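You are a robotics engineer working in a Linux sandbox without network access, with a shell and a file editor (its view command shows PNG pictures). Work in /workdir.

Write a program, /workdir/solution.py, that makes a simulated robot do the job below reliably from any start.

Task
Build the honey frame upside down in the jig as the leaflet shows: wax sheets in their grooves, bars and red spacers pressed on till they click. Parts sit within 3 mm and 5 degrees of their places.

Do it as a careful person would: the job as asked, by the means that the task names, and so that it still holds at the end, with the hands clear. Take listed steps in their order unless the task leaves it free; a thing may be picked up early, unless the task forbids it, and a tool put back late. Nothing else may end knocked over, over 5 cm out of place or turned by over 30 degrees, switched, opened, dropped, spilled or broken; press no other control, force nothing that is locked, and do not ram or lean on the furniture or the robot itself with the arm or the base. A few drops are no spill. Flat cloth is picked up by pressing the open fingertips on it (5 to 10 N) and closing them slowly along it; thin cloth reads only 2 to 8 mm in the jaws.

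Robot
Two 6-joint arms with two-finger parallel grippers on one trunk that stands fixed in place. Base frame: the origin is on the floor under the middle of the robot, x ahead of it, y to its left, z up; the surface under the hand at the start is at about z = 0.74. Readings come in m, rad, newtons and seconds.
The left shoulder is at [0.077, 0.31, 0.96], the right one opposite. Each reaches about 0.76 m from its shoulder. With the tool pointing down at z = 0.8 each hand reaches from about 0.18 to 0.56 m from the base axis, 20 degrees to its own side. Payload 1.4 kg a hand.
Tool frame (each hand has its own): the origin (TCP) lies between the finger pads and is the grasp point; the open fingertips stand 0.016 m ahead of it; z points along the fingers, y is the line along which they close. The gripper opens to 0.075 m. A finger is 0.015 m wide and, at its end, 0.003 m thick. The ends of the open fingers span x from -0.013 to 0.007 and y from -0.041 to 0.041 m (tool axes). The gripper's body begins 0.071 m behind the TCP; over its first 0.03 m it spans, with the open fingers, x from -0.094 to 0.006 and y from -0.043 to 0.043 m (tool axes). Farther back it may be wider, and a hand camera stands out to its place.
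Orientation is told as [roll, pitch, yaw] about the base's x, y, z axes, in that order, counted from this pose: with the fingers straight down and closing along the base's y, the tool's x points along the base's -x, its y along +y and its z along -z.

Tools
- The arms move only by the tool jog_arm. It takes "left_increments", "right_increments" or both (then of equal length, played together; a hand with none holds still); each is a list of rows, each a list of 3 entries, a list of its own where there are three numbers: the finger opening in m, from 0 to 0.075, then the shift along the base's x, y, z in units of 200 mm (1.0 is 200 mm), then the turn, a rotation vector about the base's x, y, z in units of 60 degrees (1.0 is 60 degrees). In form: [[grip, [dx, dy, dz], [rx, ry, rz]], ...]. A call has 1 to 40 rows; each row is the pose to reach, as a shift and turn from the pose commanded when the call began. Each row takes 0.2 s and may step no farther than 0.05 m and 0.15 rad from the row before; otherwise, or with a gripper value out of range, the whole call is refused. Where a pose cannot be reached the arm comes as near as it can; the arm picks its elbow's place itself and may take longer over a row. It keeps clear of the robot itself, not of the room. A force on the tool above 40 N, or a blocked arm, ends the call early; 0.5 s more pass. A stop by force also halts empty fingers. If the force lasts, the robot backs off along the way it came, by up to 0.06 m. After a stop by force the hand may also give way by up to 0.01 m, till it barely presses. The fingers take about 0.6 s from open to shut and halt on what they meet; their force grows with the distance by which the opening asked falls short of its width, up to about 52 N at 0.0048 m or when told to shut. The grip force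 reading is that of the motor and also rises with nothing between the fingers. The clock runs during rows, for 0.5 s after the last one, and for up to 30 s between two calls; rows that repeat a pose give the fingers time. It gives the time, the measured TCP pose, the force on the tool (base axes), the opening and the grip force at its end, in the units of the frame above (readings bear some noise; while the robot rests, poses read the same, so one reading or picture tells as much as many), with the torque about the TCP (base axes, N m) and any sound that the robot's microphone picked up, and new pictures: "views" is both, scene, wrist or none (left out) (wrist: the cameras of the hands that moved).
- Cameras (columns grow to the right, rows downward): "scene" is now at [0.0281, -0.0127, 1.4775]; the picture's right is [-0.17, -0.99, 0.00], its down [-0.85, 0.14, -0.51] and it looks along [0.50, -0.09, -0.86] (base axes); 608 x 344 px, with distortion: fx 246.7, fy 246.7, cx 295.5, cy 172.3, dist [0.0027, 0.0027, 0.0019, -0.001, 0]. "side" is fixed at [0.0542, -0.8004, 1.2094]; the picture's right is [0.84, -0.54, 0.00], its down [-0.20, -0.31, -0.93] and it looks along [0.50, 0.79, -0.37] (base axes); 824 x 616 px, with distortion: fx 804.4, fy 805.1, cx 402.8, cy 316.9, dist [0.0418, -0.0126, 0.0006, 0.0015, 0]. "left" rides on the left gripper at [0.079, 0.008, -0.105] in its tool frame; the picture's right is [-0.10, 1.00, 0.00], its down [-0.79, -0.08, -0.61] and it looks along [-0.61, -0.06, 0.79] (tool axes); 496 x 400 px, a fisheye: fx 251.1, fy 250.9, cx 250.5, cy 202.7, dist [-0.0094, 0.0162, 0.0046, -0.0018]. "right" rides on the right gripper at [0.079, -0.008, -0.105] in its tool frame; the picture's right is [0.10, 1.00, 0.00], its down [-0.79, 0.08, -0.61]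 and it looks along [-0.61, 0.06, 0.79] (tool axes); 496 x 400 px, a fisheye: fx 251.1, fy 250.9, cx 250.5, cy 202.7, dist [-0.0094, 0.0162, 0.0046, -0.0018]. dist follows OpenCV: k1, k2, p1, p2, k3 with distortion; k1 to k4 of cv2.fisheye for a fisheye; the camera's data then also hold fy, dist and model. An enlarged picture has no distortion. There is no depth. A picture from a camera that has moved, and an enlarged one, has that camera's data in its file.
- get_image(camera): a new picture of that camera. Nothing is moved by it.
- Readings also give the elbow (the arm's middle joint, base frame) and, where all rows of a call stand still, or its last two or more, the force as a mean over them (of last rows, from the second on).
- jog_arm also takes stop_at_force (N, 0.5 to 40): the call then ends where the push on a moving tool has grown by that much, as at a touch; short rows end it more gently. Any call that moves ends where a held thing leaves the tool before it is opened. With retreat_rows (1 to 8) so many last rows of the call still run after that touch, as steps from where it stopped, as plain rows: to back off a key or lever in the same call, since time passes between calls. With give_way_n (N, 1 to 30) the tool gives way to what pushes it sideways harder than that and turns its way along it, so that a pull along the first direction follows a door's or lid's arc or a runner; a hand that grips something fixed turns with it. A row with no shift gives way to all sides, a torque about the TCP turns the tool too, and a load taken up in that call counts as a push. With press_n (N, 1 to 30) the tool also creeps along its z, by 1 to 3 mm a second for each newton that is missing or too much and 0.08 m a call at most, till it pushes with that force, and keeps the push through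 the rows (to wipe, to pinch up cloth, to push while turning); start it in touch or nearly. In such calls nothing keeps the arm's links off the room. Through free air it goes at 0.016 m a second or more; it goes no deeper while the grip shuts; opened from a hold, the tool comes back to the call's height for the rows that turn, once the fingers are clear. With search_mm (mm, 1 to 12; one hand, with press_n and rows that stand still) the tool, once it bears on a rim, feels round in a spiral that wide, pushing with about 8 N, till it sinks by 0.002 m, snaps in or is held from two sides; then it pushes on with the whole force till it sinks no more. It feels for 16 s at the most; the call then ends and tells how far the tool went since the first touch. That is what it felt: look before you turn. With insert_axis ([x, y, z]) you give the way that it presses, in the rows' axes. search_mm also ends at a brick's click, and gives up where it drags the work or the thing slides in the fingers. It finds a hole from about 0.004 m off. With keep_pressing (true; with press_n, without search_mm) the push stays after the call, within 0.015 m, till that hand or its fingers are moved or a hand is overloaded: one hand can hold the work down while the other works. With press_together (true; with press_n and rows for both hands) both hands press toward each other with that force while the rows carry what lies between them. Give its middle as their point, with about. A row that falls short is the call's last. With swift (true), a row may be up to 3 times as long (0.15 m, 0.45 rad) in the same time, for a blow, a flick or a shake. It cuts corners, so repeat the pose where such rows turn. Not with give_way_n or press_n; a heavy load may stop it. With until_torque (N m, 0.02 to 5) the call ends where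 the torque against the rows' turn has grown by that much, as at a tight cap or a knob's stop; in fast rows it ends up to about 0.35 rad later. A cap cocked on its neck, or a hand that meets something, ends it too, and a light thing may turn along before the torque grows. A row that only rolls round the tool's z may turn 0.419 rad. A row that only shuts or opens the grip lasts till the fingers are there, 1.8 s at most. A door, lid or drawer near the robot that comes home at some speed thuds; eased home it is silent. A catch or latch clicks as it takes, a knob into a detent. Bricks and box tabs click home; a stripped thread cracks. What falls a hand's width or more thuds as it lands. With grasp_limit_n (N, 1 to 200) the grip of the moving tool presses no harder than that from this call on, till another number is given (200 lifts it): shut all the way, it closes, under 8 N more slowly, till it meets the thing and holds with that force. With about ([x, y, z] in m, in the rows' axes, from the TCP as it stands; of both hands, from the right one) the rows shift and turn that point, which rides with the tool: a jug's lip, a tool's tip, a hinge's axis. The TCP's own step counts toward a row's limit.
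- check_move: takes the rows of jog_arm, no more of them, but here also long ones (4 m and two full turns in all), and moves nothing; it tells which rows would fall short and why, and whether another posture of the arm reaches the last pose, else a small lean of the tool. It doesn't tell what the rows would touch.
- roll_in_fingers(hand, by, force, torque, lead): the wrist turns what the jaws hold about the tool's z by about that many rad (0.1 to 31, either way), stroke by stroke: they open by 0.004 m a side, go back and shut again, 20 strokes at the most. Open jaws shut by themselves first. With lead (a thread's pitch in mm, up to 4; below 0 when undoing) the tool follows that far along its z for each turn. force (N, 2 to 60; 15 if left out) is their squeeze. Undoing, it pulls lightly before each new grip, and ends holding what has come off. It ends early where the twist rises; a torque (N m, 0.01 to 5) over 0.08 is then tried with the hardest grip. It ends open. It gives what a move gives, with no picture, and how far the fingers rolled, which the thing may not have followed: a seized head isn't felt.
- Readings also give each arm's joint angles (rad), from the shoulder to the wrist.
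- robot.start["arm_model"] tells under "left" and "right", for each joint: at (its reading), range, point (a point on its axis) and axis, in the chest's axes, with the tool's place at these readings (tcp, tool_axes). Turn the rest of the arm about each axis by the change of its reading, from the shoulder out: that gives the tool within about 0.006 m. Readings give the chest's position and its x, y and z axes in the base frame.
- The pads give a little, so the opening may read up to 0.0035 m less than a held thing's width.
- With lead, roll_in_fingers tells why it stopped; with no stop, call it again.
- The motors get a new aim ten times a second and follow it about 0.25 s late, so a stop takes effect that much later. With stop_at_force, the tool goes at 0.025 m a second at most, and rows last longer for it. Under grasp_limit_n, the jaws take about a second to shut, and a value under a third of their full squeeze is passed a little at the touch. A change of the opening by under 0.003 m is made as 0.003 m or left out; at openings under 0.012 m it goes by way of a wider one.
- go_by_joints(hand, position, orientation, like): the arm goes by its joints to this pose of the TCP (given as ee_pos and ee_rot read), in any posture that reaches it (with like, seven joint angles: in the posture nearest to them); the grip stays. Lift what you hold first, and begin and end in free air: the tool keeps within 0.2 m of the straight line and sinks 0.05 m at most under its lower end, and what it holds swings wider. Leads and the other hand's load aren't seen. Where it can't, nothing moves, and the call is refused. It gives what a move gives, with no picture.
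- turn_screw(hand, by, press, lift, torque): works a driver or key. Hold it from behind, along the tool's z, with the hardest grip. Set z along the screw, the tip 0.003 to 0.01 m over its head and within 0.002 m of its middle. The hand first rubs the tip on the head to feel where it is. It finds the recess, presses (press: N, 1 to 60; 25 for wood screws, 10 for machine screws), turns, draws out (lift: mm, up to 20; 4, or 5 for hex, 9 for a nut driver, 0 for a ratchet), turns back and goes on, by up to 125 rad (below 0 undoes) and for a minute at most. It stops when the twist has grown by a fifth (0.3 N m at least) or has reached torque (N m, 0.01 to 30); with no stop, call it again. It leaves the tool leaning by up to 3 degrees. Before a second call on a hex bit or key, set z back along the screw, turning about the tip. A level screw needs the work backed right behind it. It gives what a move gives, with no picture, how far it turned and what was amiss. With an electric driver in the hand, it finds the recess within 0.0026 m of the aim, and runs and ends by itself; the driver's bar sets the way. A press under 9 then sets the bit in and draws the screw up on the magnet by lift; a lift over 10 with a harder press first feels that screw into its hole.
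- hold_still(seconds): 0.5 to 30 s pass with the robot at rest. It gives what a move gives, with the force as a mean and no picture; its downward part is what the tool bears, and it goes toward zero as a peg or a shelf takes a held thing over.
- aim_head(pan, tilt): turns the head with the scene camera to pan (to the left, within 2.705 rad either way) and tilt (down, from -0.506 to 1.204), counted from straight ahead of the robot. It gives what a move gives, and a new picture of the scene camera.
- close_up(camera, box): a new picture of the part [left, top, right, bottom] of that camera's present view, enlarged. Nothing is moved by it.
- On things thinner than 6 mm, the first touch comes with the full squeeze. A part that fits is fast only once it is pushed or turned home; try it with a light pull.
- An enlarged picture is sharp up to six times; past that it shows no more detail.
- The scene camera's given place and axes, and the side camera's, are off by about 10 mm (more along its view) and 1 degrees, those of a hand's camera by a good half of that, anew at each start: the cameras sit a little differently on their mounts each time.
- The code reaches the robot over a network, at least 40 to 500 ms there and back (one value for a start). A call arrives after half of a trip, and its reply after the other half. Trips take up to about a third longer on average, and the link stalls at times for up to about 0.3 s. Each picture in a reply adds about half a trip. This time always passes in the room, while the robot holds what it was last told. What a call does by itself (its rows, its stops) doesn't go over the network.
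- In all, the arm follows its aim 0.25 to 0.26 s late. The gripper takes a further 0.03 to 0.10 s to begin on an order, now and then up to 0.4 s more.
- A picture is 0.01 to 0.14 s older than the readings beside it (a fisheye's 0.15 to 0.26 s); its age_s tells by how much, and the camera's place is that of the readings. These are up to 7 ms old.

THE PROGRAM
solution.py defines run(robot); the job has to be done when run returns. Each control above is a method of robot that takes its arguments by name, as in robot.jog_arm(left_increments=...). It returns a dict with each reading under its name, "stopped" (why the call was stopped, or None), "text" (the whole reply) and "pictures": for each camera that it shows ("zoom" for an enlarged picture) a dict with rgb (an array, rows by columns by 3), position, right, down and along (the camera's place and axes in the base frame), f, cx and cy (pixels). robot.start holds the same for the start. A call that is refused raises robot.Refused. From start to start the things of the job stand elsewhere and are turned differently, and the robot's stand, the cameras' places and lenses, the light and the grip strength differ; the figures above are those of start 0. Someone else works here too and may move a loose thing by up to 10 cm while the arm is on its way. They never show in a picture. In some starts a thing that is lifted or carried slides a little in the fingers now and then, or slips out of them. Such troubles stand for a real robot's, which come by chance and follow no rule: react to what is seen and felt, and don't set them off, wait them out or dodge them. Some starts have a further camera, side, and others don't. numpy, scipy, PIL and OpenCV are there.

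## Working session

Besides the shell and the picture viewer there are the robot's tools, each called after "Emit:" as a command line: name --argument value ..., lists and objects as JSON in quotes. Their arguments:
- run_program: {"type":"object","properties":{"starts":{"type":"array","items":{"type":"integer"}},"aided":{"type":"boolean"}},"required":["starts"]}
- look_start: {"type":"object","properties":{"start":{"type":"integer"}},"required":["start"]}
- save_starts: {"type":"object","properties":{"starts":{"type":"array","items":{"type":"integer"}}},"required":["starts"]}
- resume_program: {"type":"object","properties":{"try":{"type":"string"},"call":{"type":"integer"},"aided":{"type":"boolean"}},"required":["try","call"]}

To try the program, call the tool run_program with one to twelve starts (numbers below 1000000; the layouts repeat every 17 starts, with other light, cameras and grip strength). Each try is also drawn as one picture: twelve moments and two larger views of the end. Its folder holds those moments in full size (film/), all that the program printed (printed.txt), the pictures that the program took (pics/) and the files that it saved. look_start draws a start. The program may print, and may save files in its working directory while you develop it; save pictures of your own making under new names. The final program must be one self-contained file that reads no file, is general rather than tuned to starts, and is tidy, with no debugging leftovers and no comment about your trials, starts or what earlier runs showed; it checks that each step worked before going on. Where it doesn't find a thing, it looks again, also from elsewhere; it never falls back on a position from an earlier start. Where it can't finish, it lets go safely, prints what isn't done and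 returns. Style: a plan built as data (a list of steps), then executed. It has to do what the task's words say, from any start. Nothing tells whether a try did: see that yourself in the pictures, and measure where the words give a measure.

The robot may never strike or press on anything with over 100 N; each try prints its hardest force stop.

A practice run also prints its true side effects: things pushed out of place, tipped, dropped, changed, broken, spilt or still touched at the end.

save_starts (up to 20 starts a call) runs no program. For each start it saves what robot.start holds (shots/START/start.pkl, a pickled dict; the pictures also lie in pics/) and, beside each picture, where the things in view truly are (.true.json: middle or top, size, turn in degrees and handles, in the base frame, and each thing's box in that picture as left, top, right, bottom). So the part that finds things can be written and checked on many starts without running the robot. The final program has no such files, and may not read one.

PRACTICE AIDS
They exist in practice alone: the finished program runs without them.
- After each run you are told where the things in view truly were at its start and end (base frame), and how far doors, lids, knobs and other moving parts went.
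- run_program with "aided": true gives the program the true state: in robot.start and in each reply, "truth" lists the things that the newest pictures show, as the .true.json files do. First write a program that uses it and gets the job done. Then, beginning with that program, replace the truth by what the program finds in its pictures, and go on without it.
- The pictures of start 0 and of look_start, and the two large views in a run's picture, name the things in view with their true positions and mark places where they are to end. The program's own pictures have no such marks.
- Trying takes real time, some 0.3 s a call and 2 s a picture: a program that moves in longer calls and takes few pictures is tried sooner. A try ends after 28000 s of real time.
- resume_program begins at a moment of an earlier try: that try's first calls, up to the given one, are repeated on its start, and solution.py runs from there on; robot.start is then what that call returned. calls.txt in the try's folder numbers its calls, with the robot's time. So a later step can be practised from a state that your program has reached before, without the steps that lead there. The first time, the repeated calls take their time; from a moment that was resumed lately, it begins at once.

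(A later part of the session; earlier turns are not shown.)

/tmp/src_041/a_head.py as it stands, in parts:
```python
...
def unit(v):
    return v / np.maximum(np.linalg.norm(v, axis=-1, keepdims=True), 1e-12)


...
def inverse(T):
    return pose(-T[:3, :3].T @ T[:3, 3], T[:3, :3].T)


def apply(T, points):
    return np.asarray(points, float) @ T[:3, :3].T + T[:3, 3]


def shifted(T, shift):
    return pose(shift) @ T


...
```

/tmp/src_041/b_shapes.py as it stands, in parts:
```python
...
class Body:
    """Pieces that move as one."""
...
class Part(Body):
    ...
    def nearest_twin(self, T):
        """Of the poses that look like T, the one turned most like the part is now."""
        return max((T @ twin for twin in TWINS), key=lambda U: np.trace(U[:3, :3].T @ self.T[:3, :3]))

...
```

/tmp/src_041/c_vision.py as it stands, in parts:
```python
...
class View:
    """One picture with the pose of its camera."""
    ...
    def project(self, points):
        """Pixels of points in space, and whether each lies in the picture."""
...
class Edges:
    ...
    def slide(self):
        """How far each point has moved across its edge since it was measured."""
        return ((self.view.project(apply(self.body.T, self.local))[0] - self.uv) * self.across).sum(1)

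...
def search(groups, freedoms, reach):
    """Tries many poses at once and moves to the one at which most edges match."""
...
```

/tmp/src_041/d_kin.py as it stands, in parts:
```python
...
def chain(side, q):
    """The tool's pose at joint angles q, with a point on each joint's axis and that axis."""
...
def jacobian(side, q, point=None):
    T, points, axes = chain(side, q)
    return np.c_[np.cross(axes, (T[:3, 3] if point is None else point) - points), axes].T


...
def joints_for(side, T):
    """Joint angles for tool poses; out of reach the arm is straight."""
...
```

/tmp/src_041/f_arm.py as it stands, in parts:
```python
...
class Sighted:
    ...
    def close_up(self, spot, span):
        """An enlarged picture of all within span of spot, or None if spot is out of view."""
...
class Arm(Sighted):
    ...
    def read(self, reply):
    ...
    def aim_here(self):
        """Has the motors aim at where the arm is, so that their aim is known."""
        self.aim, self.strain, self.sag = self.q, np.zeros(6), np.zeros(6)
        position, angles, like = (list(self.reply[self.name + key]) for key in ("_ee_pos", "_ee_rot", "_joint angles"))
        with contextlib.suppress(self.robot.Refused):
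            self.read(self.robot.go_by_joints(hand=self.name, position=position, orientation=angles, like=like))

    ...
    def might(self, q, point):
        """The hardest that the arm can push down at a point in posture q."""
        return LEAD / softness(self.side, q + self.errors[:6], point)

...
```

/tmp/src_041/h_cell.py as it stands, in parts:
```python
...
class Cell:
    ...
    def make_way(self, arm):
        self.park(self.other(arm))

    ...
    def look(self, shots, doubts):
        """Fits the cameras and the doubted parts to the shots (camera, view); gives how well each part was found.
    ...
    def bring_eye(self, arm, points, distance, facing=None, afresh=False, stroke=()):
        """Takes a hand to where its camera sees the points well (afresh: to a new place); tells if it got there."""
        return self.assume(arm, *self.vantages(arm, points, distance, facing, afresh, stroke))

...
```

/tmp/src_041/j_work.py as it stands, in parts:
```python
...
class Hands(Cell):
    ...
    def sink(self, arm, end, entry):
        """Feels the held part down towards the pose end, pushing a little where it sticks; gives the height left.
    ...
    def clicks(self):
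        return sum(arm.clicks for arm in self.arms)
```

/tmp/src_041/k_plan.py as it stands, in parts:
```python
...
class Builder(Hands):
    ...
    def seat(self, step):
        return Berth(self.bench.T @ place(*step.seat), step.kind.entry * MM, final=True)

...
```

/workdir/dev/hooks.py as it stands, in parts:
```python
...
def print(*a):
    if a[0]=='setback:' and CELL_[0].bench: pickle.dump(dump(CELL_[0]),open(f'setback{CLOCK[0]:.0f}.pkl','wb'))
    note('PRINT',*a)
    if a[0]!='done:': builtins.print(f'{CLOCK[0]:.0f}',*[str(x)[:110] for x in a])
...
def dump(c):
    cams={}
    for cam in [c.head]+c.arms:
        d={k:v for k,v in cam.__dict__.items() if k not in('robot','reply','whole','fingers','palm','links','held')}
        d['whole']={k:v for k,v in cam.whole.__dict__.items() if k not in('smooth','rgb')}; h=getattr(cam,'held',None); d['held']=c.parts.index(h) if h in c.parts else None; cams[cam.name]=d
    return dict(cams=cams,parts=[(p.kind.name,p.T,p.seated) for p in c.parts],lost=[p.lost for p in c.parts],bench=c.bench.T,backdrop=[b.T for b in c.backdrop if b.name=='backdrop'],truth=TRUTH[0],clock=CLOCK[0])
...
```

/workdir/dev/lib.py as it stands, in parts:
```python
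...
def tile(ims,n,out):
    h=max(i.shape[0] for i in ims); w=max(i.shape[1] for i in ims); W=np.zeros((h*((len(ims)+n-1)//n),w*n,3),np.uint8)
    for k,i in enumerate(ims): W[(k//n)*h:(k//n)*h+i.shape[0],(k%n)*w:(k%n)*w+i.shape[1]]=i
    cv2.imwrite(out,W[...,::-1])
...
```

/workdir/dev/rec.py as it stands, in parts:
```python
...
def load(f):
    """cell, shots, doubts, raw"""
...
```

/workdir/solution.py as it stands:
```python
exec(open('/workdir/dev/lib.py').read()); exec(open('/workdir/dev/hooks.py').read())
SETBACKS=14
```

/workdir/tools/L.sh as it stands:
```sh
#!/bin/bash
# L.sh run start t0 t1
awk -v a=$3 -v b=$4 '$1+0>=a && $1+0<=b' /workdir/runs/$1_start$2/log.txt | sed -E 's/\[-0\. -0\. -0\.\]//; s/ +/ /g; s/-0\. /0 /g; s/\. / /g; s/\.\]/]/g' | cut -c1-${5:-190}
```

View /tmp/a.jpg

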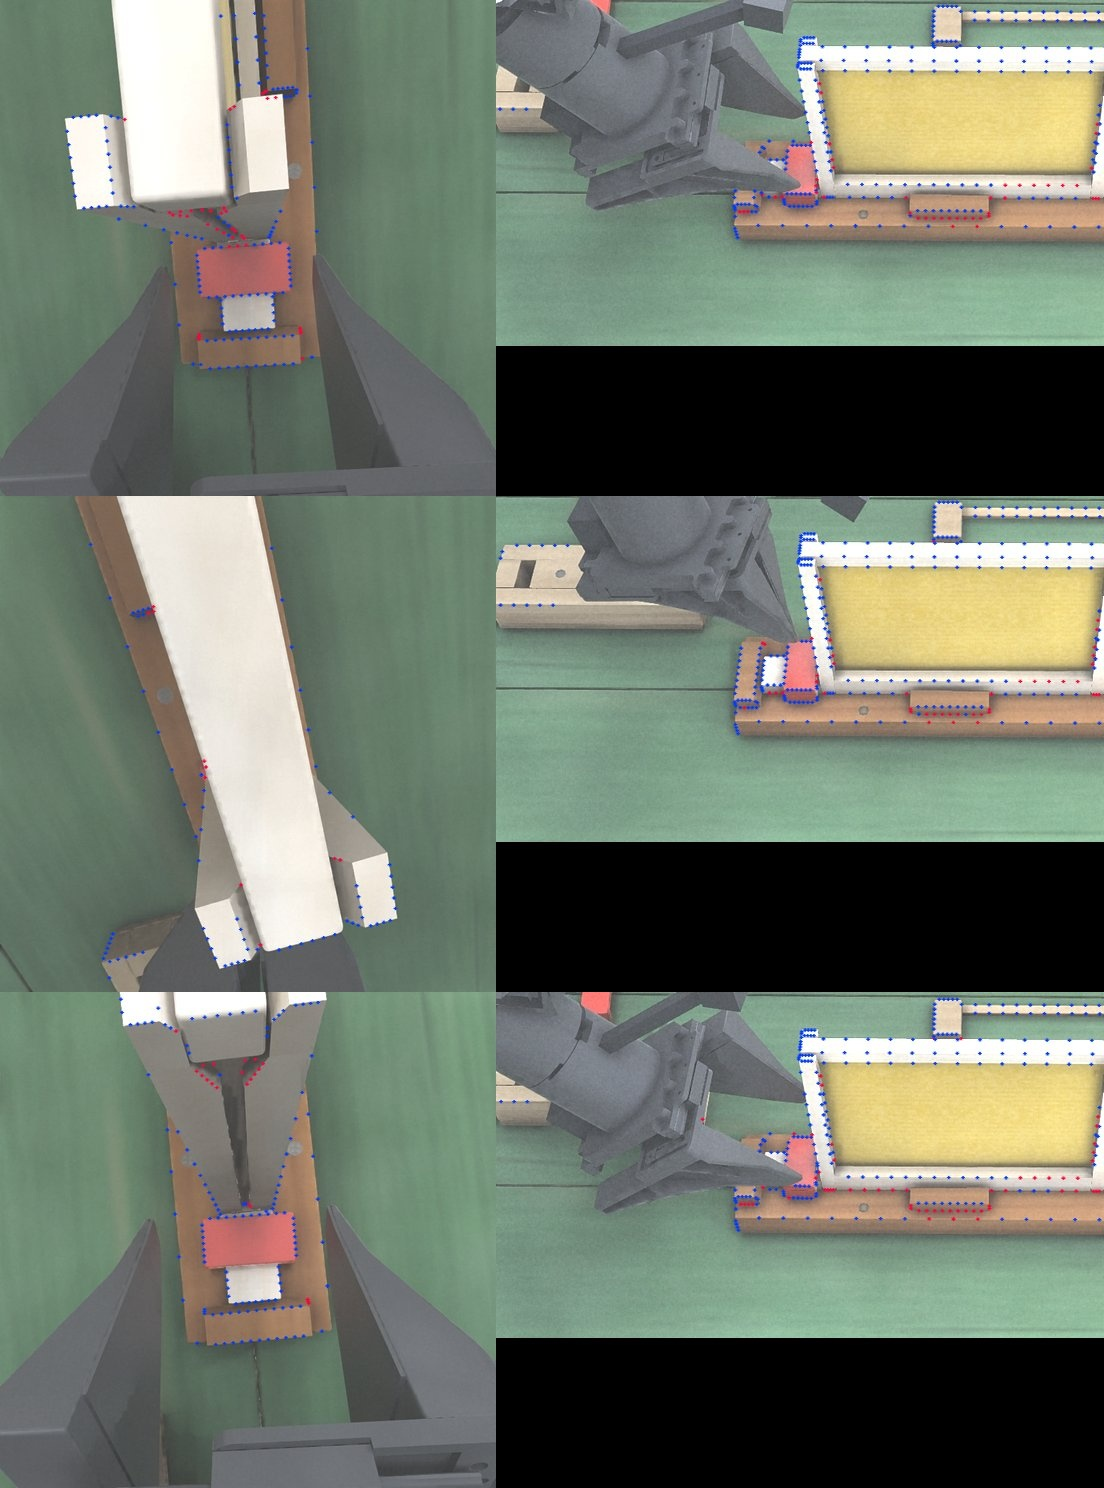

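```bash
cd /workdir; cat runs/029_start35/solution.py; grep " 10[89][0-9]\.[0-9] s\| 110[0-9]\.[0-9] s" runs/042_start188/calls.txt | tr '\n' ';'; ls runs/042_start188/pics | head -8; tools/L.sh 042 188 1547 1580 170;  tools/L.sh 042 188 1786 1816 170
```

```text
exec(open('/workdir/dev/rec.py').read())
def run(robot):
    c,sh,db,raw=load('/workdir/runs/028_start35/v011.pkl'); c.look(sh,db)
    for x in [c,c.head]+c.arms: x.robot=robot
    a=c.arms[0]; P=lambda v:(np.asarray(v)*1e3).round().astype(int).tolist()
    _r=a.read
    def rd(reply):
        _r(reply); t=[l for l in reply['text'].split('\n') if not l.startswith(('left_','right_','clock','chest','head pan','truth','picture','stops so far')) and l.strip()]
        print('q',P(a.q),'q-aim',P(a.q-a.aim),'F',a.force,P(reply['left_joint angles']),*[x[:100] for x in t])
    a.read=rd
    q0=a.aim.copy(); print('aim',P(q0),'sag',P(a.sag),a.rests)
    def rest(q): a.send([q+TREMOR*(-1)**k*max(1-k/14,0) for k in range(15)])
    rest(q0)
    T=chain(1,q0)[0]
    for dz in (-0.01,-0.02,-0.028,0,0.03):
        rest(joints_for(1,shifted(T,Z*dz)))
    for d in ((0,0,0,-.1,0,0),(0,0,0,-.2,0,0),(0,0,0,0,.1,0),(0,0,0,0,0,.15),(0,0,0,0,0,0)):
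        rest(joints_for(1,shifted(T,Z*0.03))+d)
467 1080.9 s jog_arm;468 1081.2 s close_up;469 1081.4 s close_up;470 1084.2 s jog_arm;471 1084.4 s close_up;472 1084.7 s close_up;473 1089.1 s jog_arm;474 1091.5 s jog_arm;475 1095.4 s jog_arm;476 1099.3 s jog_arm;477 1103.0 s jog_arm;478 1106.7 s jog_arm;479 1107.6 s go_by_joints;480 1108.9 s jog_arm;000_left.json
000_left.png
000_right.json
000_right.png
000_scene.json
000_scene.png
000_side.json
000_side.png
1547.4 slide l [-1.9 1 0.3 0.1 0.3 -0.2] miss2.1 w0.8 F[-2.2 -0.3 -0.8]
1547.4 ### press spacer [0 0 10] l3.49@[0,0,12] w37 t40 k1
1547.4 off l goal [0 19 23] 19 29
1547.4 off l start [0 38 13] -4 30
1550.8 slide l [-0.9 0.2 -1 0.1 0.2 -0.2] miss1.0 w59.1 F[-1 0 -0.9]
1555.8 travel l 2 [-0.08 0.66 0.28 -1.12 -0.69 1.64] [1 4 -2 3 -2 -5] w59.1 F[1.5 0 -1.8]
1555.8 v094 l:0.69/114 d2.4 s:0.73/268 d1.2 | spacer 0.67 0.80/70 [-0.1 186.7 21.5 1.7 9.3 179.3] mv3.9 f4 t0.4
1559.1 slide l [-1.1 -0.7 -1.7 0.4 0.4 -0.1] miss1.3 w59.1 F[-0.2 0.3 -0.3]
1559.1 v095 l:0.68/118 d2.4 s:0.74/245 d0.6 | spacer 0.83 0.89/53 [0.1 186.7 21.2 0.1 9.9 179.3] mv0.4 f4 t0.4
1562.6 slide l [-1.2 0 17.5 -0.4 1 -0.1] miss5.4 w58.5 F[-4.5 3 13.8]
1579.3 aim_here l [3 -9 -2 13 -4 -3]
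1579.3 steady l [7.2 -2.4 21 -1.8 -1.8 -0.2] miss9.9 w59.1 F[0 1.8 1.9] sag [0 0 0 0 0 0] 17s
1579.3 PRINT setback: the hand does not get to the spacer
1786.2 slide l [-0.4 0.8 0.9 0.1 0 -0.1] miss0.9 w0.0 F[-3.2 -0.5 -1.1]
1786.2 ### press spacer [0 0 10] l4.14@[0,0,9] w37 t40 k0
1786.2 off l goal [0 19 23] 18 29
1786.2 off l start [0 19 6] 11 30
1788.8 slide l [0 -0.6 1 0 0 -0.1] miss0.7 w58.8 F[-5.2 0 0.4]
1793.3 travel l 2 [-0.08 0.64 0.31 -1.16 -0.69 1.66] [0 -2 -4 5 3 -1] w58.8 F[0.5 0.8 0.9]
1793.3 v111 l:0.75/138 d1.3 s:0.72/265 d0.9 | spacer 0.62 0.73/73 [0 190.2 22 -1 3 -179.2] mv0.6 f4 t0.3
1796.5 slide l [0.5 -1.1 -1.6 0 0 -0.1] miss1.4 w58.8 F[-0.3 0.2 0.3]
1796.5 v112 l:0.74/140 d0.3 s:0.73/244 d0.5 | spacer 0.85 0.92/53 [0.4 190.3 21.4 1.6 1.9 -178.9] mv0.7 f4 t0.4
1799.8 slide l [1.1 -0.2 8.4 0.3 0.4 -0.1] miss2.8 w58.5 F[-2.9 1.5 9.4]
1815.9 aim_here l [-1 -8 1 3 -1 -3]
1815.9 steady l [6.4 -1.8 10.6 -0.8 -2.2 -0.5] miss7.4 w58.8 F[0.4 0.3 -0.1] sag [0 0 0 0 0 0] 16s
1815.9 PRINT setback: the hand does not get to the spacer
```

```bash
cd /workdir; cat > solution.py <<'EOF'
exec(open('/workdir/dev/rec.py').read())
def run(robot):
    c,sh,db,raw=load('/workdir/runs/042_start188/v063.pkl'); c.look(sh,db)
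    for x in [c,c.head]+c.arms: x.robot=robot
    for a in c.arms: a.read(robot.start)
    l,r=c.arms; print(robot.start['text'][:900])
    B=c.bench.T; ims=[]
    def shot(cam,spot,span):
        v=cam.close_up(spot,span); ims.append(v.rgb)
    spot=apply(B,(0,0.22,0.07))
    s=View(robot.get_image(camera='side')['pictures']['side']); uv=s.project(spot)[0][0]
    ims.append(robot.close_up(camera='side',box=[float(x) for x in np.r_[uv-110,uv+110].round()])['pictures']['zoom']['rgb'])
    shot(c.head,spot,0.16)
    r.aim_here()
    for facing in (X,unit(X+Y*0.6)):
        if c.bring_eye(r,[apply(B,(-0.03,0.23,0.03)),apply(B,(-0.02,0.2,0.15))],0.17,facing,True): shot(r,spot,0.2)
    tile([np.asarray(i)[...,:3] for i in ims],2,'look.jpg')
EOF
```

```text
(no output)
```

Emit:
resume_program --try "042_start188" --call 474

```text
start 188: the program ran to its end; ended at 1107 s after 8 calls; force stops 0; side effects: none; picture: runs/043_start188/film.png
truly, at the start (base frame, m): grooved top bar middle [0.556, -0.136, 0.748], turned -86.0 degrees; wax foundation sheet middle [0.451, -0.435, 0.804], turned -90.0 degrees; wax foundation sheet middle [0.509, -0.435, 0.804], turned -90.0 degrees; side bar middle [0.54, 0.305, 0.816], turned -90.0 degrees; side bar middle [0.54, 0.255, 0.816], turned -90.0 degrees; side bar middle [0.54, 0.205, 0.816], turned -90.0 degrees; thin bottom bar middle [0.653, -0.107, 0.745], turned -103.0 degrees; frame spacer middle [0.62, 0.275, 0.747], turned 95.0 degrees; frame spacer middle [0.296, 0.083, 0.747], turned -70.0 degrees
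truly, at the end (base frame, m): grooved top bar middle [0.465, -0.081, 0.768], turned -90.0 degrees; wax foundation sheet middle [0.465, 0.006, 0.83], turned 90.0 degrees; wax foundation sheet middle [0.466, -0.167, 0.83], turned 90.0 degrees; side bar middle [0.465, 0.093, 0.83], turned -89.0 degrees; side bar middle [0.465, -0.081, 0.83], turned -90.0 degrees; side bar middle [0.465, -0.254, 0.83], turned 90.0 degrees; thin bottom bar middle [0.465, -0.08, 0.895], turned -90.0 degrees; frame spacer middle [0.62, 0.275, 0.747], turned 95.0 degrees; frame spacer middle [0.465, 0.11, 0.769], turned 88.0 degrees; beeswax cake middle [0.8, 0.34, 0.756], turned -90.0 degrees; honey frame leaflet middle [0.826, -0.111, 0.873], turned -91.0 degrees
clock: 1091.5
left_ee_pos: [0.4576, 0.1058, 0.7971]
left_ee_rot: [-0.197, 0.696, 1.393]
left_wrist_force: [-3.3, 0.4, 4.9]
left_mean force: [-3.91, 0.45, 5.3]
left_ft_torque: [0.35, -0.05, 0.12]
left_gripper_width: 0.0591
left_grip_force: 0.2
left_joint angles: [0.133, 0.771, 0.0, 1.852, 0.3, 0.88, 1.677]
left_elbow: [0.262, 0.2731, 1.149]
right_ee_pos: [0.2694, -0.3702, 1.0106]
right_ee_rot: [0.0, -0.256, -0.319]
right_wrist_force: [-0.2, -0.5, 0.0]
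right_mean force: [-0.49, -0.03, -0.09]
right_ft_torque: [-0.01, 0.0, 0.01]
right_gripper_width: 0.0227
right_grip_force: 0.1
right_joint angles: [-0.323, -0.257, 0.0, 1.911, 1.229, 1.571, -0.003]
right_elbow: [0.0159, -0.2851, 1.215]
left joints allow a turn about the tool's z of: [3.84, -0.349]
chest position: [-0.0003, 0.0001, 0.96]
chest axes: [[1.0, 0.0, 0.0001], [0.0, 1.0, 0.0], [-0.0001, 0.0, 1.0]]
head pan, tilt: [-0.002, 0.92]
```

View /workdir/runs/043_start188/look.jpg

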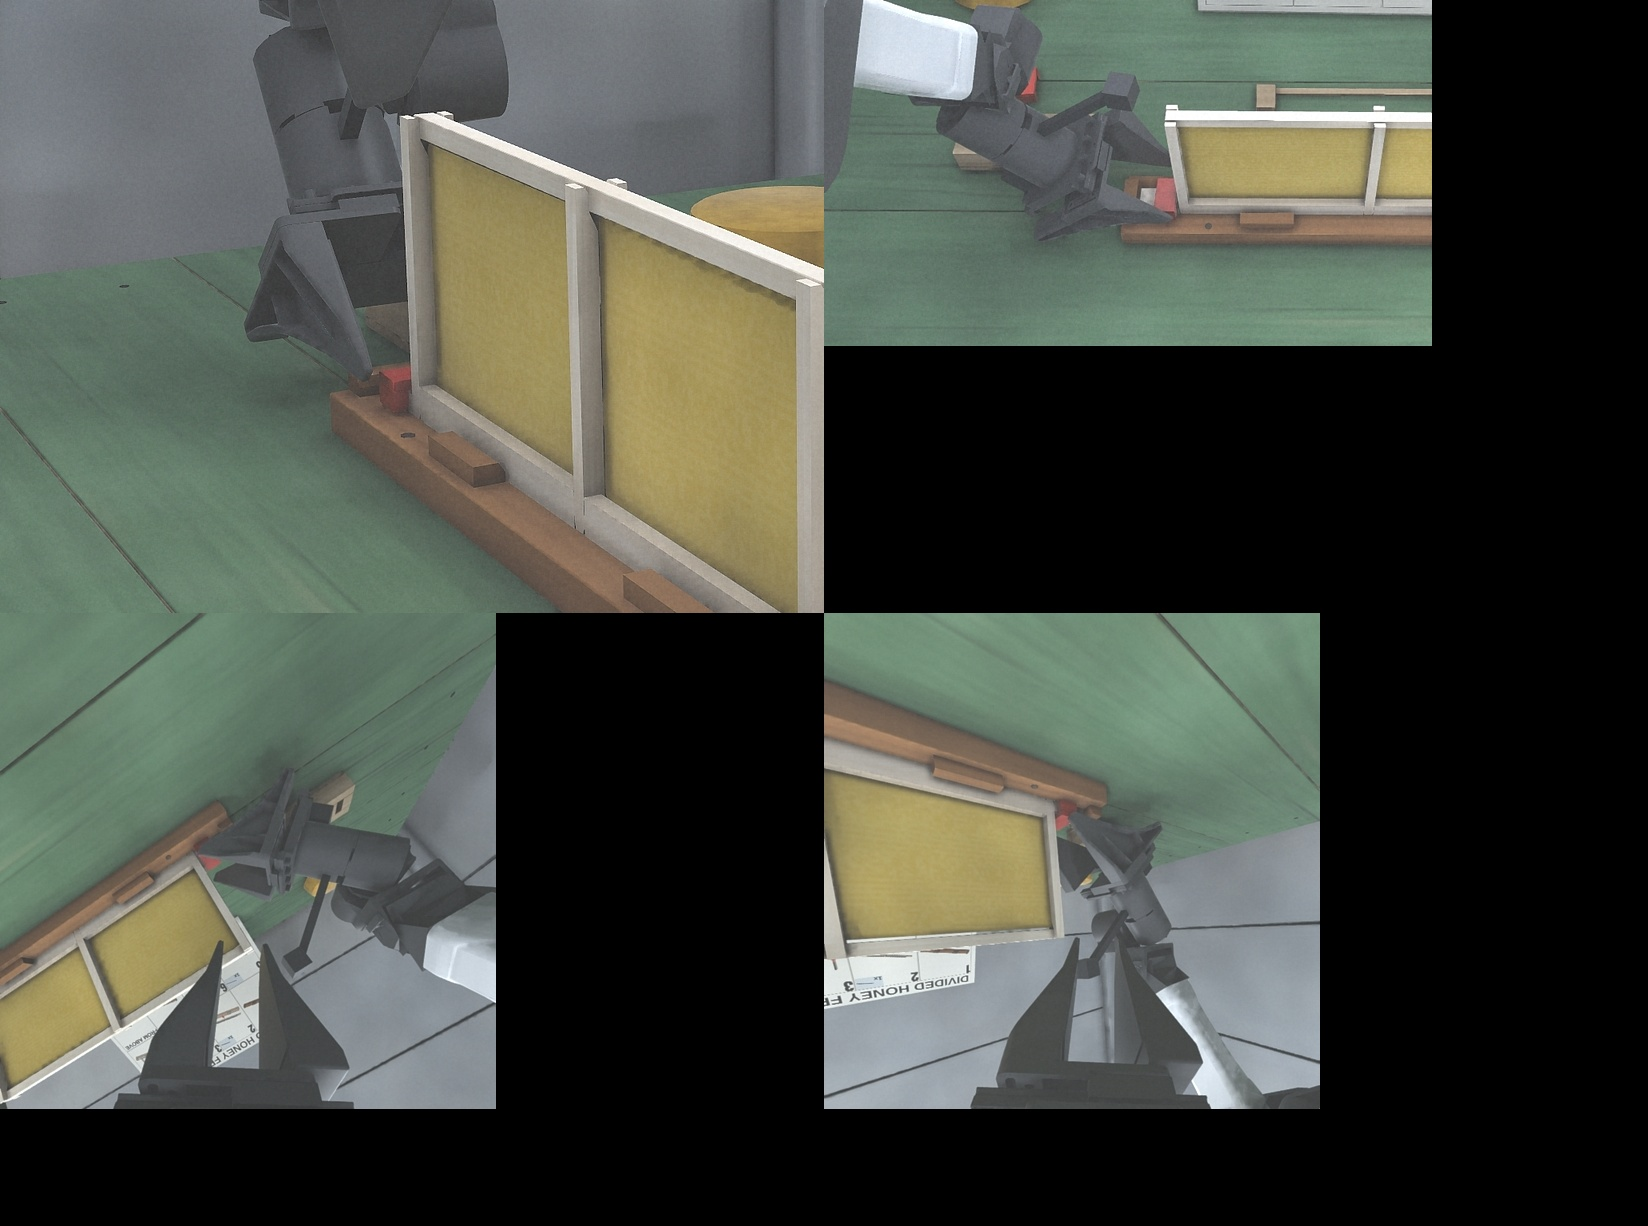

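```bash
cd /workdir; cat > solution.py <<'EOF'
exec(open('/workdir/dev/rec.py').read())
def run(robot):
    c,sh,db,raw=load('/workdir/runs/042_start188/v063.pkl'); c.look(sh,db)
    for x in [c,c.head]+c.arms: x.robot=robot
    for a in c.arms: a.read(robot.start)
    l,r=c.arms
    B=c.bench.T; ims=[]
    def shot(cam,spot,span):
        v=cam.close_up(spot,span); c.look([(cam,v)],{}); im=cv2.resize(np.clip(v.rgb*1.5,0,255).astype(np.uint8),None,fx=1.6,fy=1.6,interpolation=cv2.INTER_CUBIC)
        for body,col in ((l.fingers[-1],(255,0,0)),(l.fingers[1],(0,255,255)),(Body('r',BENCH[7:8],B),(255,255,0))):
            for e in body.ends:
                uv=v.project(apply(body.T,np.linspace(e[0],e[1],int(np.linalg.norm(e[1]-e[0])/0.004)+2)))[0]
                for u in uv: cv2.circle(im,tuple(np.rint((u+0.5)*1.6-0.5).astype(int)),1,col,-1)
        ims.append(im)
    spot=apply(B,(0.03,0.27,0.04))
    r.aim_here()
    for facing in (unit(X+Y*0.1-0.2*Z),unit(X*0.7+Y-0.15*Z)):
        if c.bring_eye(r,[apply(B,(-0.03,0.25,0.02)),apply(B,(-0.03,0.3,0.02))],0.15,facing,True): shot(r,spot,0.1)
    tile(ims,2,'look.jpg')
    print((inverse(B)@l.T).round(3))
EOF
```

```text
(no output)
```

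Emit:
resume_program --try "042_start188" --call 474

```text
start 188: the program ran to its end; ended at 1110 s after 6 calls; force stops 0; side effects: none; picture: runs/044_start188/film.png
truly, at the start (base frame, m): grooved top bar middle [0.556, -0.136, 0.748], turned -86.0 degrees; wax foundation sheet middle [0.451, -0.435, 0.804], turned -90.0 degrees; wax foundation sheet middle [0.509, -0.435, 0.804], turned -90.0 degrees; side bar middle [0.54, 0.305, 0.816], turned -90.0 degrees; side bar middle [0.54, 0.255, 0.816], turned -90.0 degrees; side bar middle [0.54, 0.205, 0.816], turned -90.0 degrees; thin bottom bar middle [0.653, -0.107, 0.745], turned -103.0 degrees; frame spacer middle [0.62, 0.275, 0.747], turned 95.0 degrees; frame spacer middle [0.296, 0.083, 0.747], turned -70.0 degrees
truly, at the end (base frame, m): grooved top bar middle [0.465, -0.081, 0.768], turned -90.0 degrees; wax foundation sheet middle [0.465, 0.006, 0.83], turned 90.0 degrees; wax foundation sheet middle [0.466, -0.167, 0.83], turned 90.0 degrees; side bar middle [0.465, 0.093, 0.83], turned -89.0 degrees; side bar middle [0.465, -0.081, 0.83], turned -90.0 degrees; side bar middle [0.465, -0.254, 0.83], turned 90.0 degrees; thin bottom bar middle [0.465, -0.08, 0.895], turned -90.0 degrees; frame spacer middle [0.62, 0.275, 0.747], turned 95.0 degrees; frame spacer middle [0.465, 0.11, 0.769], turned 88.0 degrees; beeswax cake middle [0.8, 0.34, 0.756], turned -90.0 degrees; honey frame leaflet middle [0.826, -0.111, 0.873], turned -91.0 degrees
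[[-0.02 -1.   -0.02  0.  ]
 [-0.76  0.03 -0.65  0.2 ]
 [ 0.65  0.   -0.76  0.05]
 [ 0.    0.    0.    1.  ]]
```

View /workdir/runs/044_start188/look.jpg

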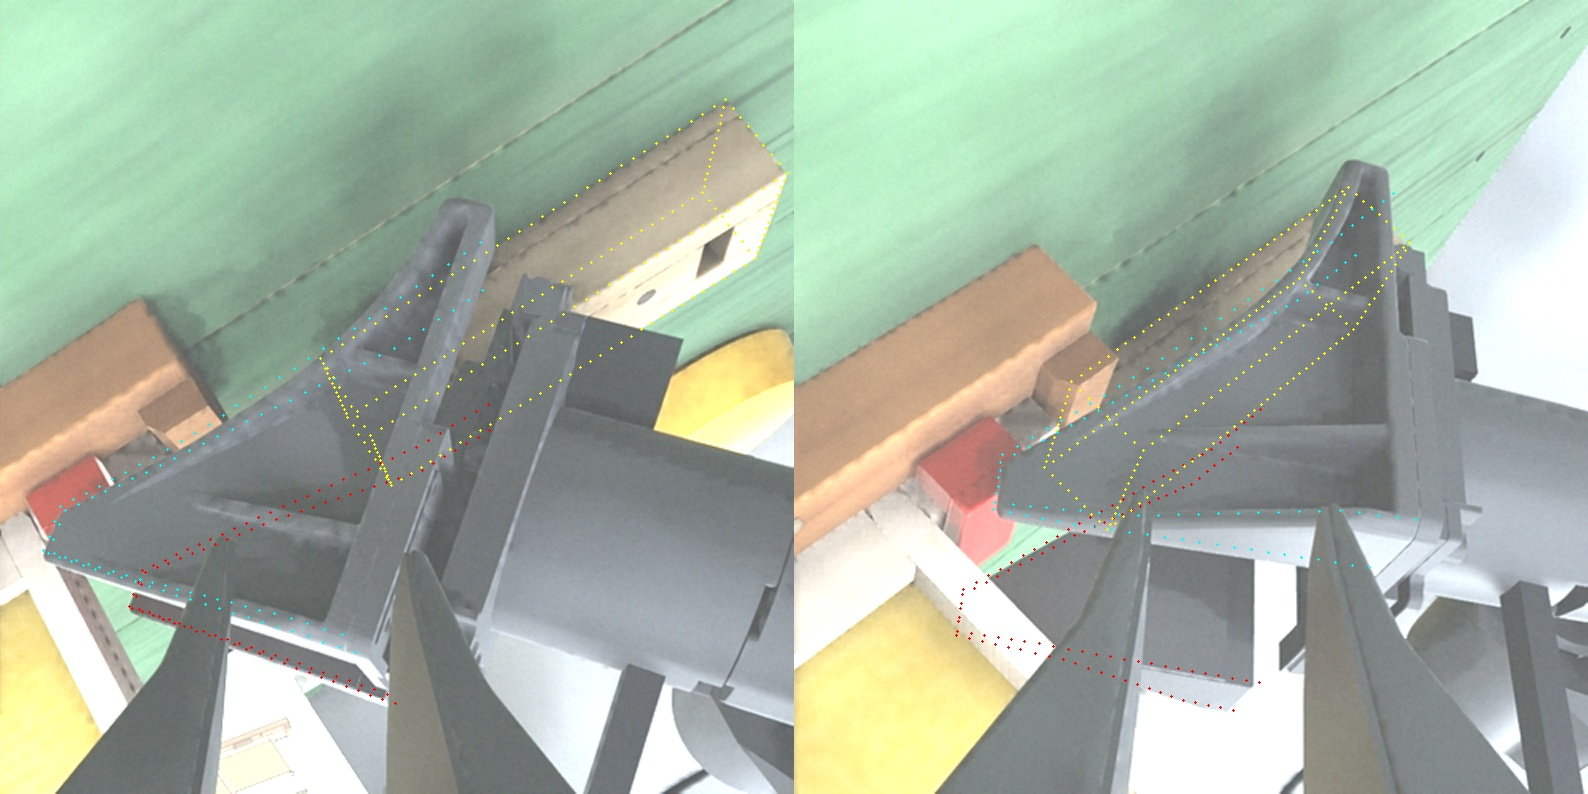

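```bash
cd /workdir; grep " 98[0-9]\.[0-9] s\| 99[0-5]\.[0-9] s" runs/042_start188/calls.txt | tr '\n' ';'; ls runs/044_start188/pics; grep -h "lag" runs/0[12]*/log.txt | awk '{print $(NF-1),$NF}' | sort -n | tail -3; grep -h ">> stopped" runs/*/log.txt | sed -E 's/^ *[0-9.]+ +//; s/row [0-9]+/row N/; s/(left|right) hand/hand/' | cut -c1-150 | sort | uniq -c | sort -rn | head -12; grep -h ">>" runs/*/log.txt | grep -v "stopped\|heard" | sed -E 's/^ *[0-9.]+ +//; s/[0-9.]+/N/g; s/(left|right)/X/g' | cut -c1-170 | sort | uniq -c | sort -rn | head -12
```

```text
423 983.7 s jog_arm;424 983.9 s close_up;425 984.2 s close_up;426 984.5 s close_up;427 989.7 s jog_arm;428 990.0 s close_up;429 990.3 s close_up;430 990.5 s close_up;431 994.8 s jog_arm;532_zoom.json
532_zoom.png
534_zoom.json
534_zoom.png
0.34 0.14
0.38 0.25
0.40 0.16
     30 >> stopped in row N (hand): the arm was blocked; the commanded pose is now the measured one
     13 >> stopped in row N (hand): the held thing left the tool; the commanded pose is now the measured one
      7 >> stopped in row N (hand): the force on the tool passed its limit at 40 N (the readings are from after the stop); the commanded pose is now the measu
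    267 >> stops so far: N
     36 >> the X forearm leant on something, up to N N
     25 >> X hand out of reach, approached as far as the arm can: row N (row N: the arm would meet the robot's body; short by N m and N rad)
     18 >> X hand out of reach, approached as far as the arm can: row N (row N: joint N at its end (N is at the shoulder); short by N m and N rad)
      4 >> X hand out of reach, approached as far as the arm can: row N (row N: the arm would meet the other arm; short by N m and N rad)
      2 >> the X upper arm leant on something, up to N N
      1 >> stops so far: N, the hardest at N N
```

```bash
cd /workdir; cat > dev/press188.py <<'EOF'
exec(open('/workdir/dev/rec.py').read())
def setup(robot,f='/workdir/runs/042_start188/v057.pkl'):
    global c,l,r,part,seat
    c,sh,db,raw=load(f); c.look(sh,db)
    for x in [c,c.head]+c.arms: x.robot=robot
    for a in c.arms: a.read(robot.start)
    l,r=c.arms; part=l.held; seat=c.seat(PLAN[7])
    print('left',round(c.sink(l,part.nearest_twin(seat.T),0.01)*1e3,1)); c.make_way(l)
def show(tag,a,T):
    g=gap(chain(a.side,a.q)[0],chain(a.side,a.aim)[0])
    print(tag,'F',np.round(a.reply.get(a.name+'_mean force',a.reply[a.name+'_wrist_force']),1),'d',(gap(T,a.T)*([1e3]*3+[57.3]*3)).round(1),f'lag {np.linalg.norm(g[:3]):.3f} {np.linalg.norm(g[3:]):.2f}','dq',((a.aim-a.q)*1e3).round(),'clk',c.clicks())
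def ladder(a,forces,tremor=0.4):
    T,point,before=a.T,apply(a.T,Z*PAD),c.clicks(); print('might',round(a.might(a.q,point),1),'q',a.q)
    try:
        for F in forces:
            if c.clicks()<=before: a.slide(T,0.008,tremor,np.array(F,float),point,linger=3); show(str(np.round(F)),a,T)
    except Blocked as e: print(e)
    a.slide(shifted(T,-Z*4*MM),0.008,point=point,linger=4,anyhow=True); show('eased',a,T)
EOF
cat > solution.py <<'EOF'
exec(open('/workdir/dev/press188.py').read())
def run(robot):
    setup(robot)
    ladder(l,[(0,0,-n) for n in (7,13,17,21,23,25,27,29,31)])
EOF
```

```text
(no output)
```

Emit:
resume_program --try "042_start188" --call 430

```text
start 188: the program ran to its end; ended at 1030 s after 13 calls; force stops 0; side effects: cf spacer2 is still touched; picture: runs/045_start188/film.png
truly, at the start (base frame, m): grooved top bar middle [0.556, -0.136, 0.748], turned -86.0 degrees; wax foundation sheet middle [0.451, -0.435, 0.804], turned -90.0 degrees; wax foundation sheet middle [0.509, -0.435, 0.804], turned -90.0 degrees; side bar middle [0.54, 0.305, 0.816], turned -90.0 degrees; side bar middle [0.54, 0.255, 0.816], turned -90.0 degrees; side bar middle [0.54, 0.205, 0.816], turned -90.0 degrees; thin bottom bar middle [0.653, -0.107, 0.745], turned -103.0 degrees; frame spacer middle [0.62, 0.275, 0.747], turned 95.0 degrees; frame spacer middle [0.296, 0.083, 0.747], turned -70.0 degrees
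truly, at the end (base frame, m): grooved top bar middle [0.465, -0.08, 0.768], turned -90.0 degrees; wax foundation sheet middle [0.465, 0.006, 0.83], turned 90.0 degrees; wax foundation sheet middle [0.465, -0.167, 0.83], turned 90.0 degrees; side bar middle [0.465, 0.093, 0.83], turned -89.0 degrees; side bar middle [0.465, -0.08, 0.83], turned -90.0 degrees; side bar middle [0.464, -0.254, 0.83], turned 90.0 degrees; thin bottom bar middle [0.465, -0.08, 0.895], turned -90.0 degrees; frame spacer middle [0.62, 0.275, 0.747], turned 95.0 degrees; frame spacer middle [0.465, 0.11, 0.768], turned 92.0 degrees; beeswax cake middle [0.8, 0.34, 0.756], turned -90.0 degrees; honey frame leaflet middle [0.826, -0.111, 0.873], turned -91.0 degrees
left 0.8
might 20.9 q [-0.2   0.71  0.33 -1.3  -0.5   1.78]
[ 0  0 -7] F [ 0.3 -1.3  5.2] d [-1.9  0.4 -3.1  0.4  1.3  0.9] lag 0.034 0.11 dq [ 1. 31. 19. 49. 59. -1.] clk 4
[  0   0 -13] F [ 3.4 -1.1  8.3] d [-2.5  1.1 -5.   0.6  1.7  1.1] lag 0.062 0.22 dq [  1.  52.  39.  93. 109.   7.] clk 4
[  0   0 -17] F [ 5.1 -2.3 10.5] d [-3.   1.  -6.8  0.7  2.   1.3] lag 0.082 0.29 dq [  2.  66.  52. 126. 144.  14.] clk 4
[  0   0 -21] F [ 4.9 -1.3 14. ] d [-5.6  1.7 -9.2  0.8  2.6  1.4] lag 0.100 0.36 dq [  2.  83.  60. 157. 180.  23.] clk 4
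[  0   0 -23] F [ 4.9 -0.5 15.5] d [ -5.6   2.7 -10.2   1.    2.9   1.5] lag 0.109 0.39 dq [ -0.  90.  68. 167. 197.  29.] clk 4
[  0   0 -25] F [ 7.4 -1.4 17. ] d [ -6.2   1.6 -11.1   1.1   3.1   1.6] lag 0.120 0.43 dq [  3.  99.  77. 182. 213.  28.] clk 4
the left arm was stopped: stopped in row 12 (left hand): the arm was blocked; the commanded pose is now the measured one
eased F [-0.9 -0.3  2.5] d [ 0.9 -0.2 -2.2  0.1  0.6  1. ] lag 0.007 0.02 dq [  2.  16.   1.  -8.  -2. -28.] clk 5
```

```bash
cd /workdir; cat > /tmp/yield.py <<'EOF'
exec(open('/workdir/dev/rec.py').read())
import re,os
rows=[]
for f in sorted(glob.glob('runs/03[6-9]_*/log.txt')+glob.glob('runs/04[02]_*/log.txt')):
    D=os.path.dirname(f); last=None; seq=[]; what=None
    for l in open(f):
        m=re.match(r'\s*[\d.]+ (v\d+) [lrs]:',l)
        if m: last=m.group(1)
        if '#####' in l or '### press' in l: what=re.search(r'(top bar|side bar|bottom bar|spacer|wax)',l).group(1)+(' poke' if 'poke' in l else '')
        m=re.search(r'slide (\w) \[(.*?)\].*F\[(.*?)\] push (\d+)',l)
        if m and int(m.group(4))>=7: seq.append((m.group(1),np.array(m.group(2).split(),float),np.array(m.group(3).split(),float),int(m.group(4))))
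        if 'press done' in l:
            if len(seq)>=3 and 'poke' not in what and os.path.exists(f'{D}/{last}.pkl'):
                d=pickle.load(open(f'{D}/{last}.pkl','rb')); cam=d['cams']['left' if seq[0][0]=='l' else 'right']
                side=cam['side']; q=cam['q']+cam['errors'][:6]; T=chain(side,q)[0]; T=shifted(T,-Z*(0.015 if what!='side bar' else 0.02)); q=joints_for(side,T)
                tau=jacobian(side,q,apply(T,Z*PAD))[:3].T@(-Z)
                N=np.array([s[3] for s in seq],float); dq=np.array([np.linalg.solve(jacobian(side,q),s[1]*np.r_[[1e-3]*3,[DEG]*3]) for s in seq])
                F=np.array([s[2] for s in seq]); k=N<=22
                rows.append((what,side,q,tau,(N[k]@dq[k])/(N[k]@N[k]),(N[k]@F[k])/(N[k]@N[k])))
            seq=[]
pickle.dump(rows,open('/tmp/rows.pkl','wb'))
for what in ('side bar','bottom bar','spacer'):
  for side in (1,-1):
    R=[r for r in rows if r[0]==what and r[1]==side]
    if not R: continue
    tau=np.array([r[3] for r in R]); y=np.array([r[4] for r in R]); F=np.array([r[5] for r in R]); q=np.array([r[2] for r in R])
    Fr=F[:,0]*np.cos(q[:,0])+F[:,1]*np.sin(q[:,0]); Ft=-F[:,0]*np.sin(q[:,0])+F[:,1]*np.cos(q[:,0])
    print(what,side,len(R),'tau/N',np.median(tau,0).round(3),'yield mrad/N',(np.median(y,0)*1e3).round(2),'flex mrad/Nm',((tau*y).sum(0)/np.maximum((tau*tau).sum(0),1e-9)*1e3).round(1)[1:],'F r,t,z',np.median(Fr).round(2),np.median(Ft).round(2),np.median(F[:,2]).round(2))
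tau=np.array([r[3] for r in rows]); y=np.array([r[4] for r in rows]); print(((tau*y).sum(0)/np.maximum((tau*tau).sum(0),1e-9)*1e3).round(1))
EOF
python3 /tmp/yield.py
```

```text
side bar 1 125 tau/N [ 0.    0.49  0.28  0.04 -0.04  0.  ] yield mrad/N [-0.04  0.35  0.29  0.03 -0.32  0.04] flex mrad/Nm [ 0.7  1.   2.2 11.3  4.4] F r,t,z 0.04 -0.01 0.86
side bar -1 16 tau/N [ 0.    0.39  0.23 -0.01 -0.    0.  ] yield mrad/N [-0.    0.33  0.23 -0.18 -0.13  0.05] flex mrad/Nm [  0.8   0.8   7.7   6.6 124.5] F r,t,z 0.03 0.01 0.85
bottom bar 1 14 tau/N [ 0.    0.42  0.27  0.02  0.06 -0.  ] yield mrad/N [-0.01  0.28  0.19 -0.05  0.56 -0.1 ] flex mrad/Nm [ 0.7  0.8 -1.9  9.1 63.4] F r,t,z -0.03 -0.0 0.85
bottom bar -1 37 tau/N [ 0.    0.41  0.26  0.01 -0.05  0.  ] yield mrad/N [ 0.    0.28  0.23 -0.04 -0.5   0.04] flex mrad/Nm [ 0.7  0.8 -1.6  8.2  9.3] F r,t,z 0.01 -0.01 0.85
spacer 1 61 tau/N [0.   0.38 0.2  0.   0.13 0.  ] yield mrad/N [ 0.01  0.32  0.2  -0.05  0.89  0.29] flex mrad/Nm [  1.    1.    6.8   6.9 249.7] F r,t,z 0.04 0.0 0.81
spacer -1 56 tau/N [ 0.    0.37  0.16 -0.03 -0.13 -0.  ] yield mrad/N [-0.02  0.27  0.15 -0.34 -1.02 -0.23] flex mrad/Nm [  0.7   0.9  10.5   9.1 273. ] F r,t,z 0.05 0.01 0.85
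[ 0.   0.8  0.9  3.8  8.5 14.7]
```

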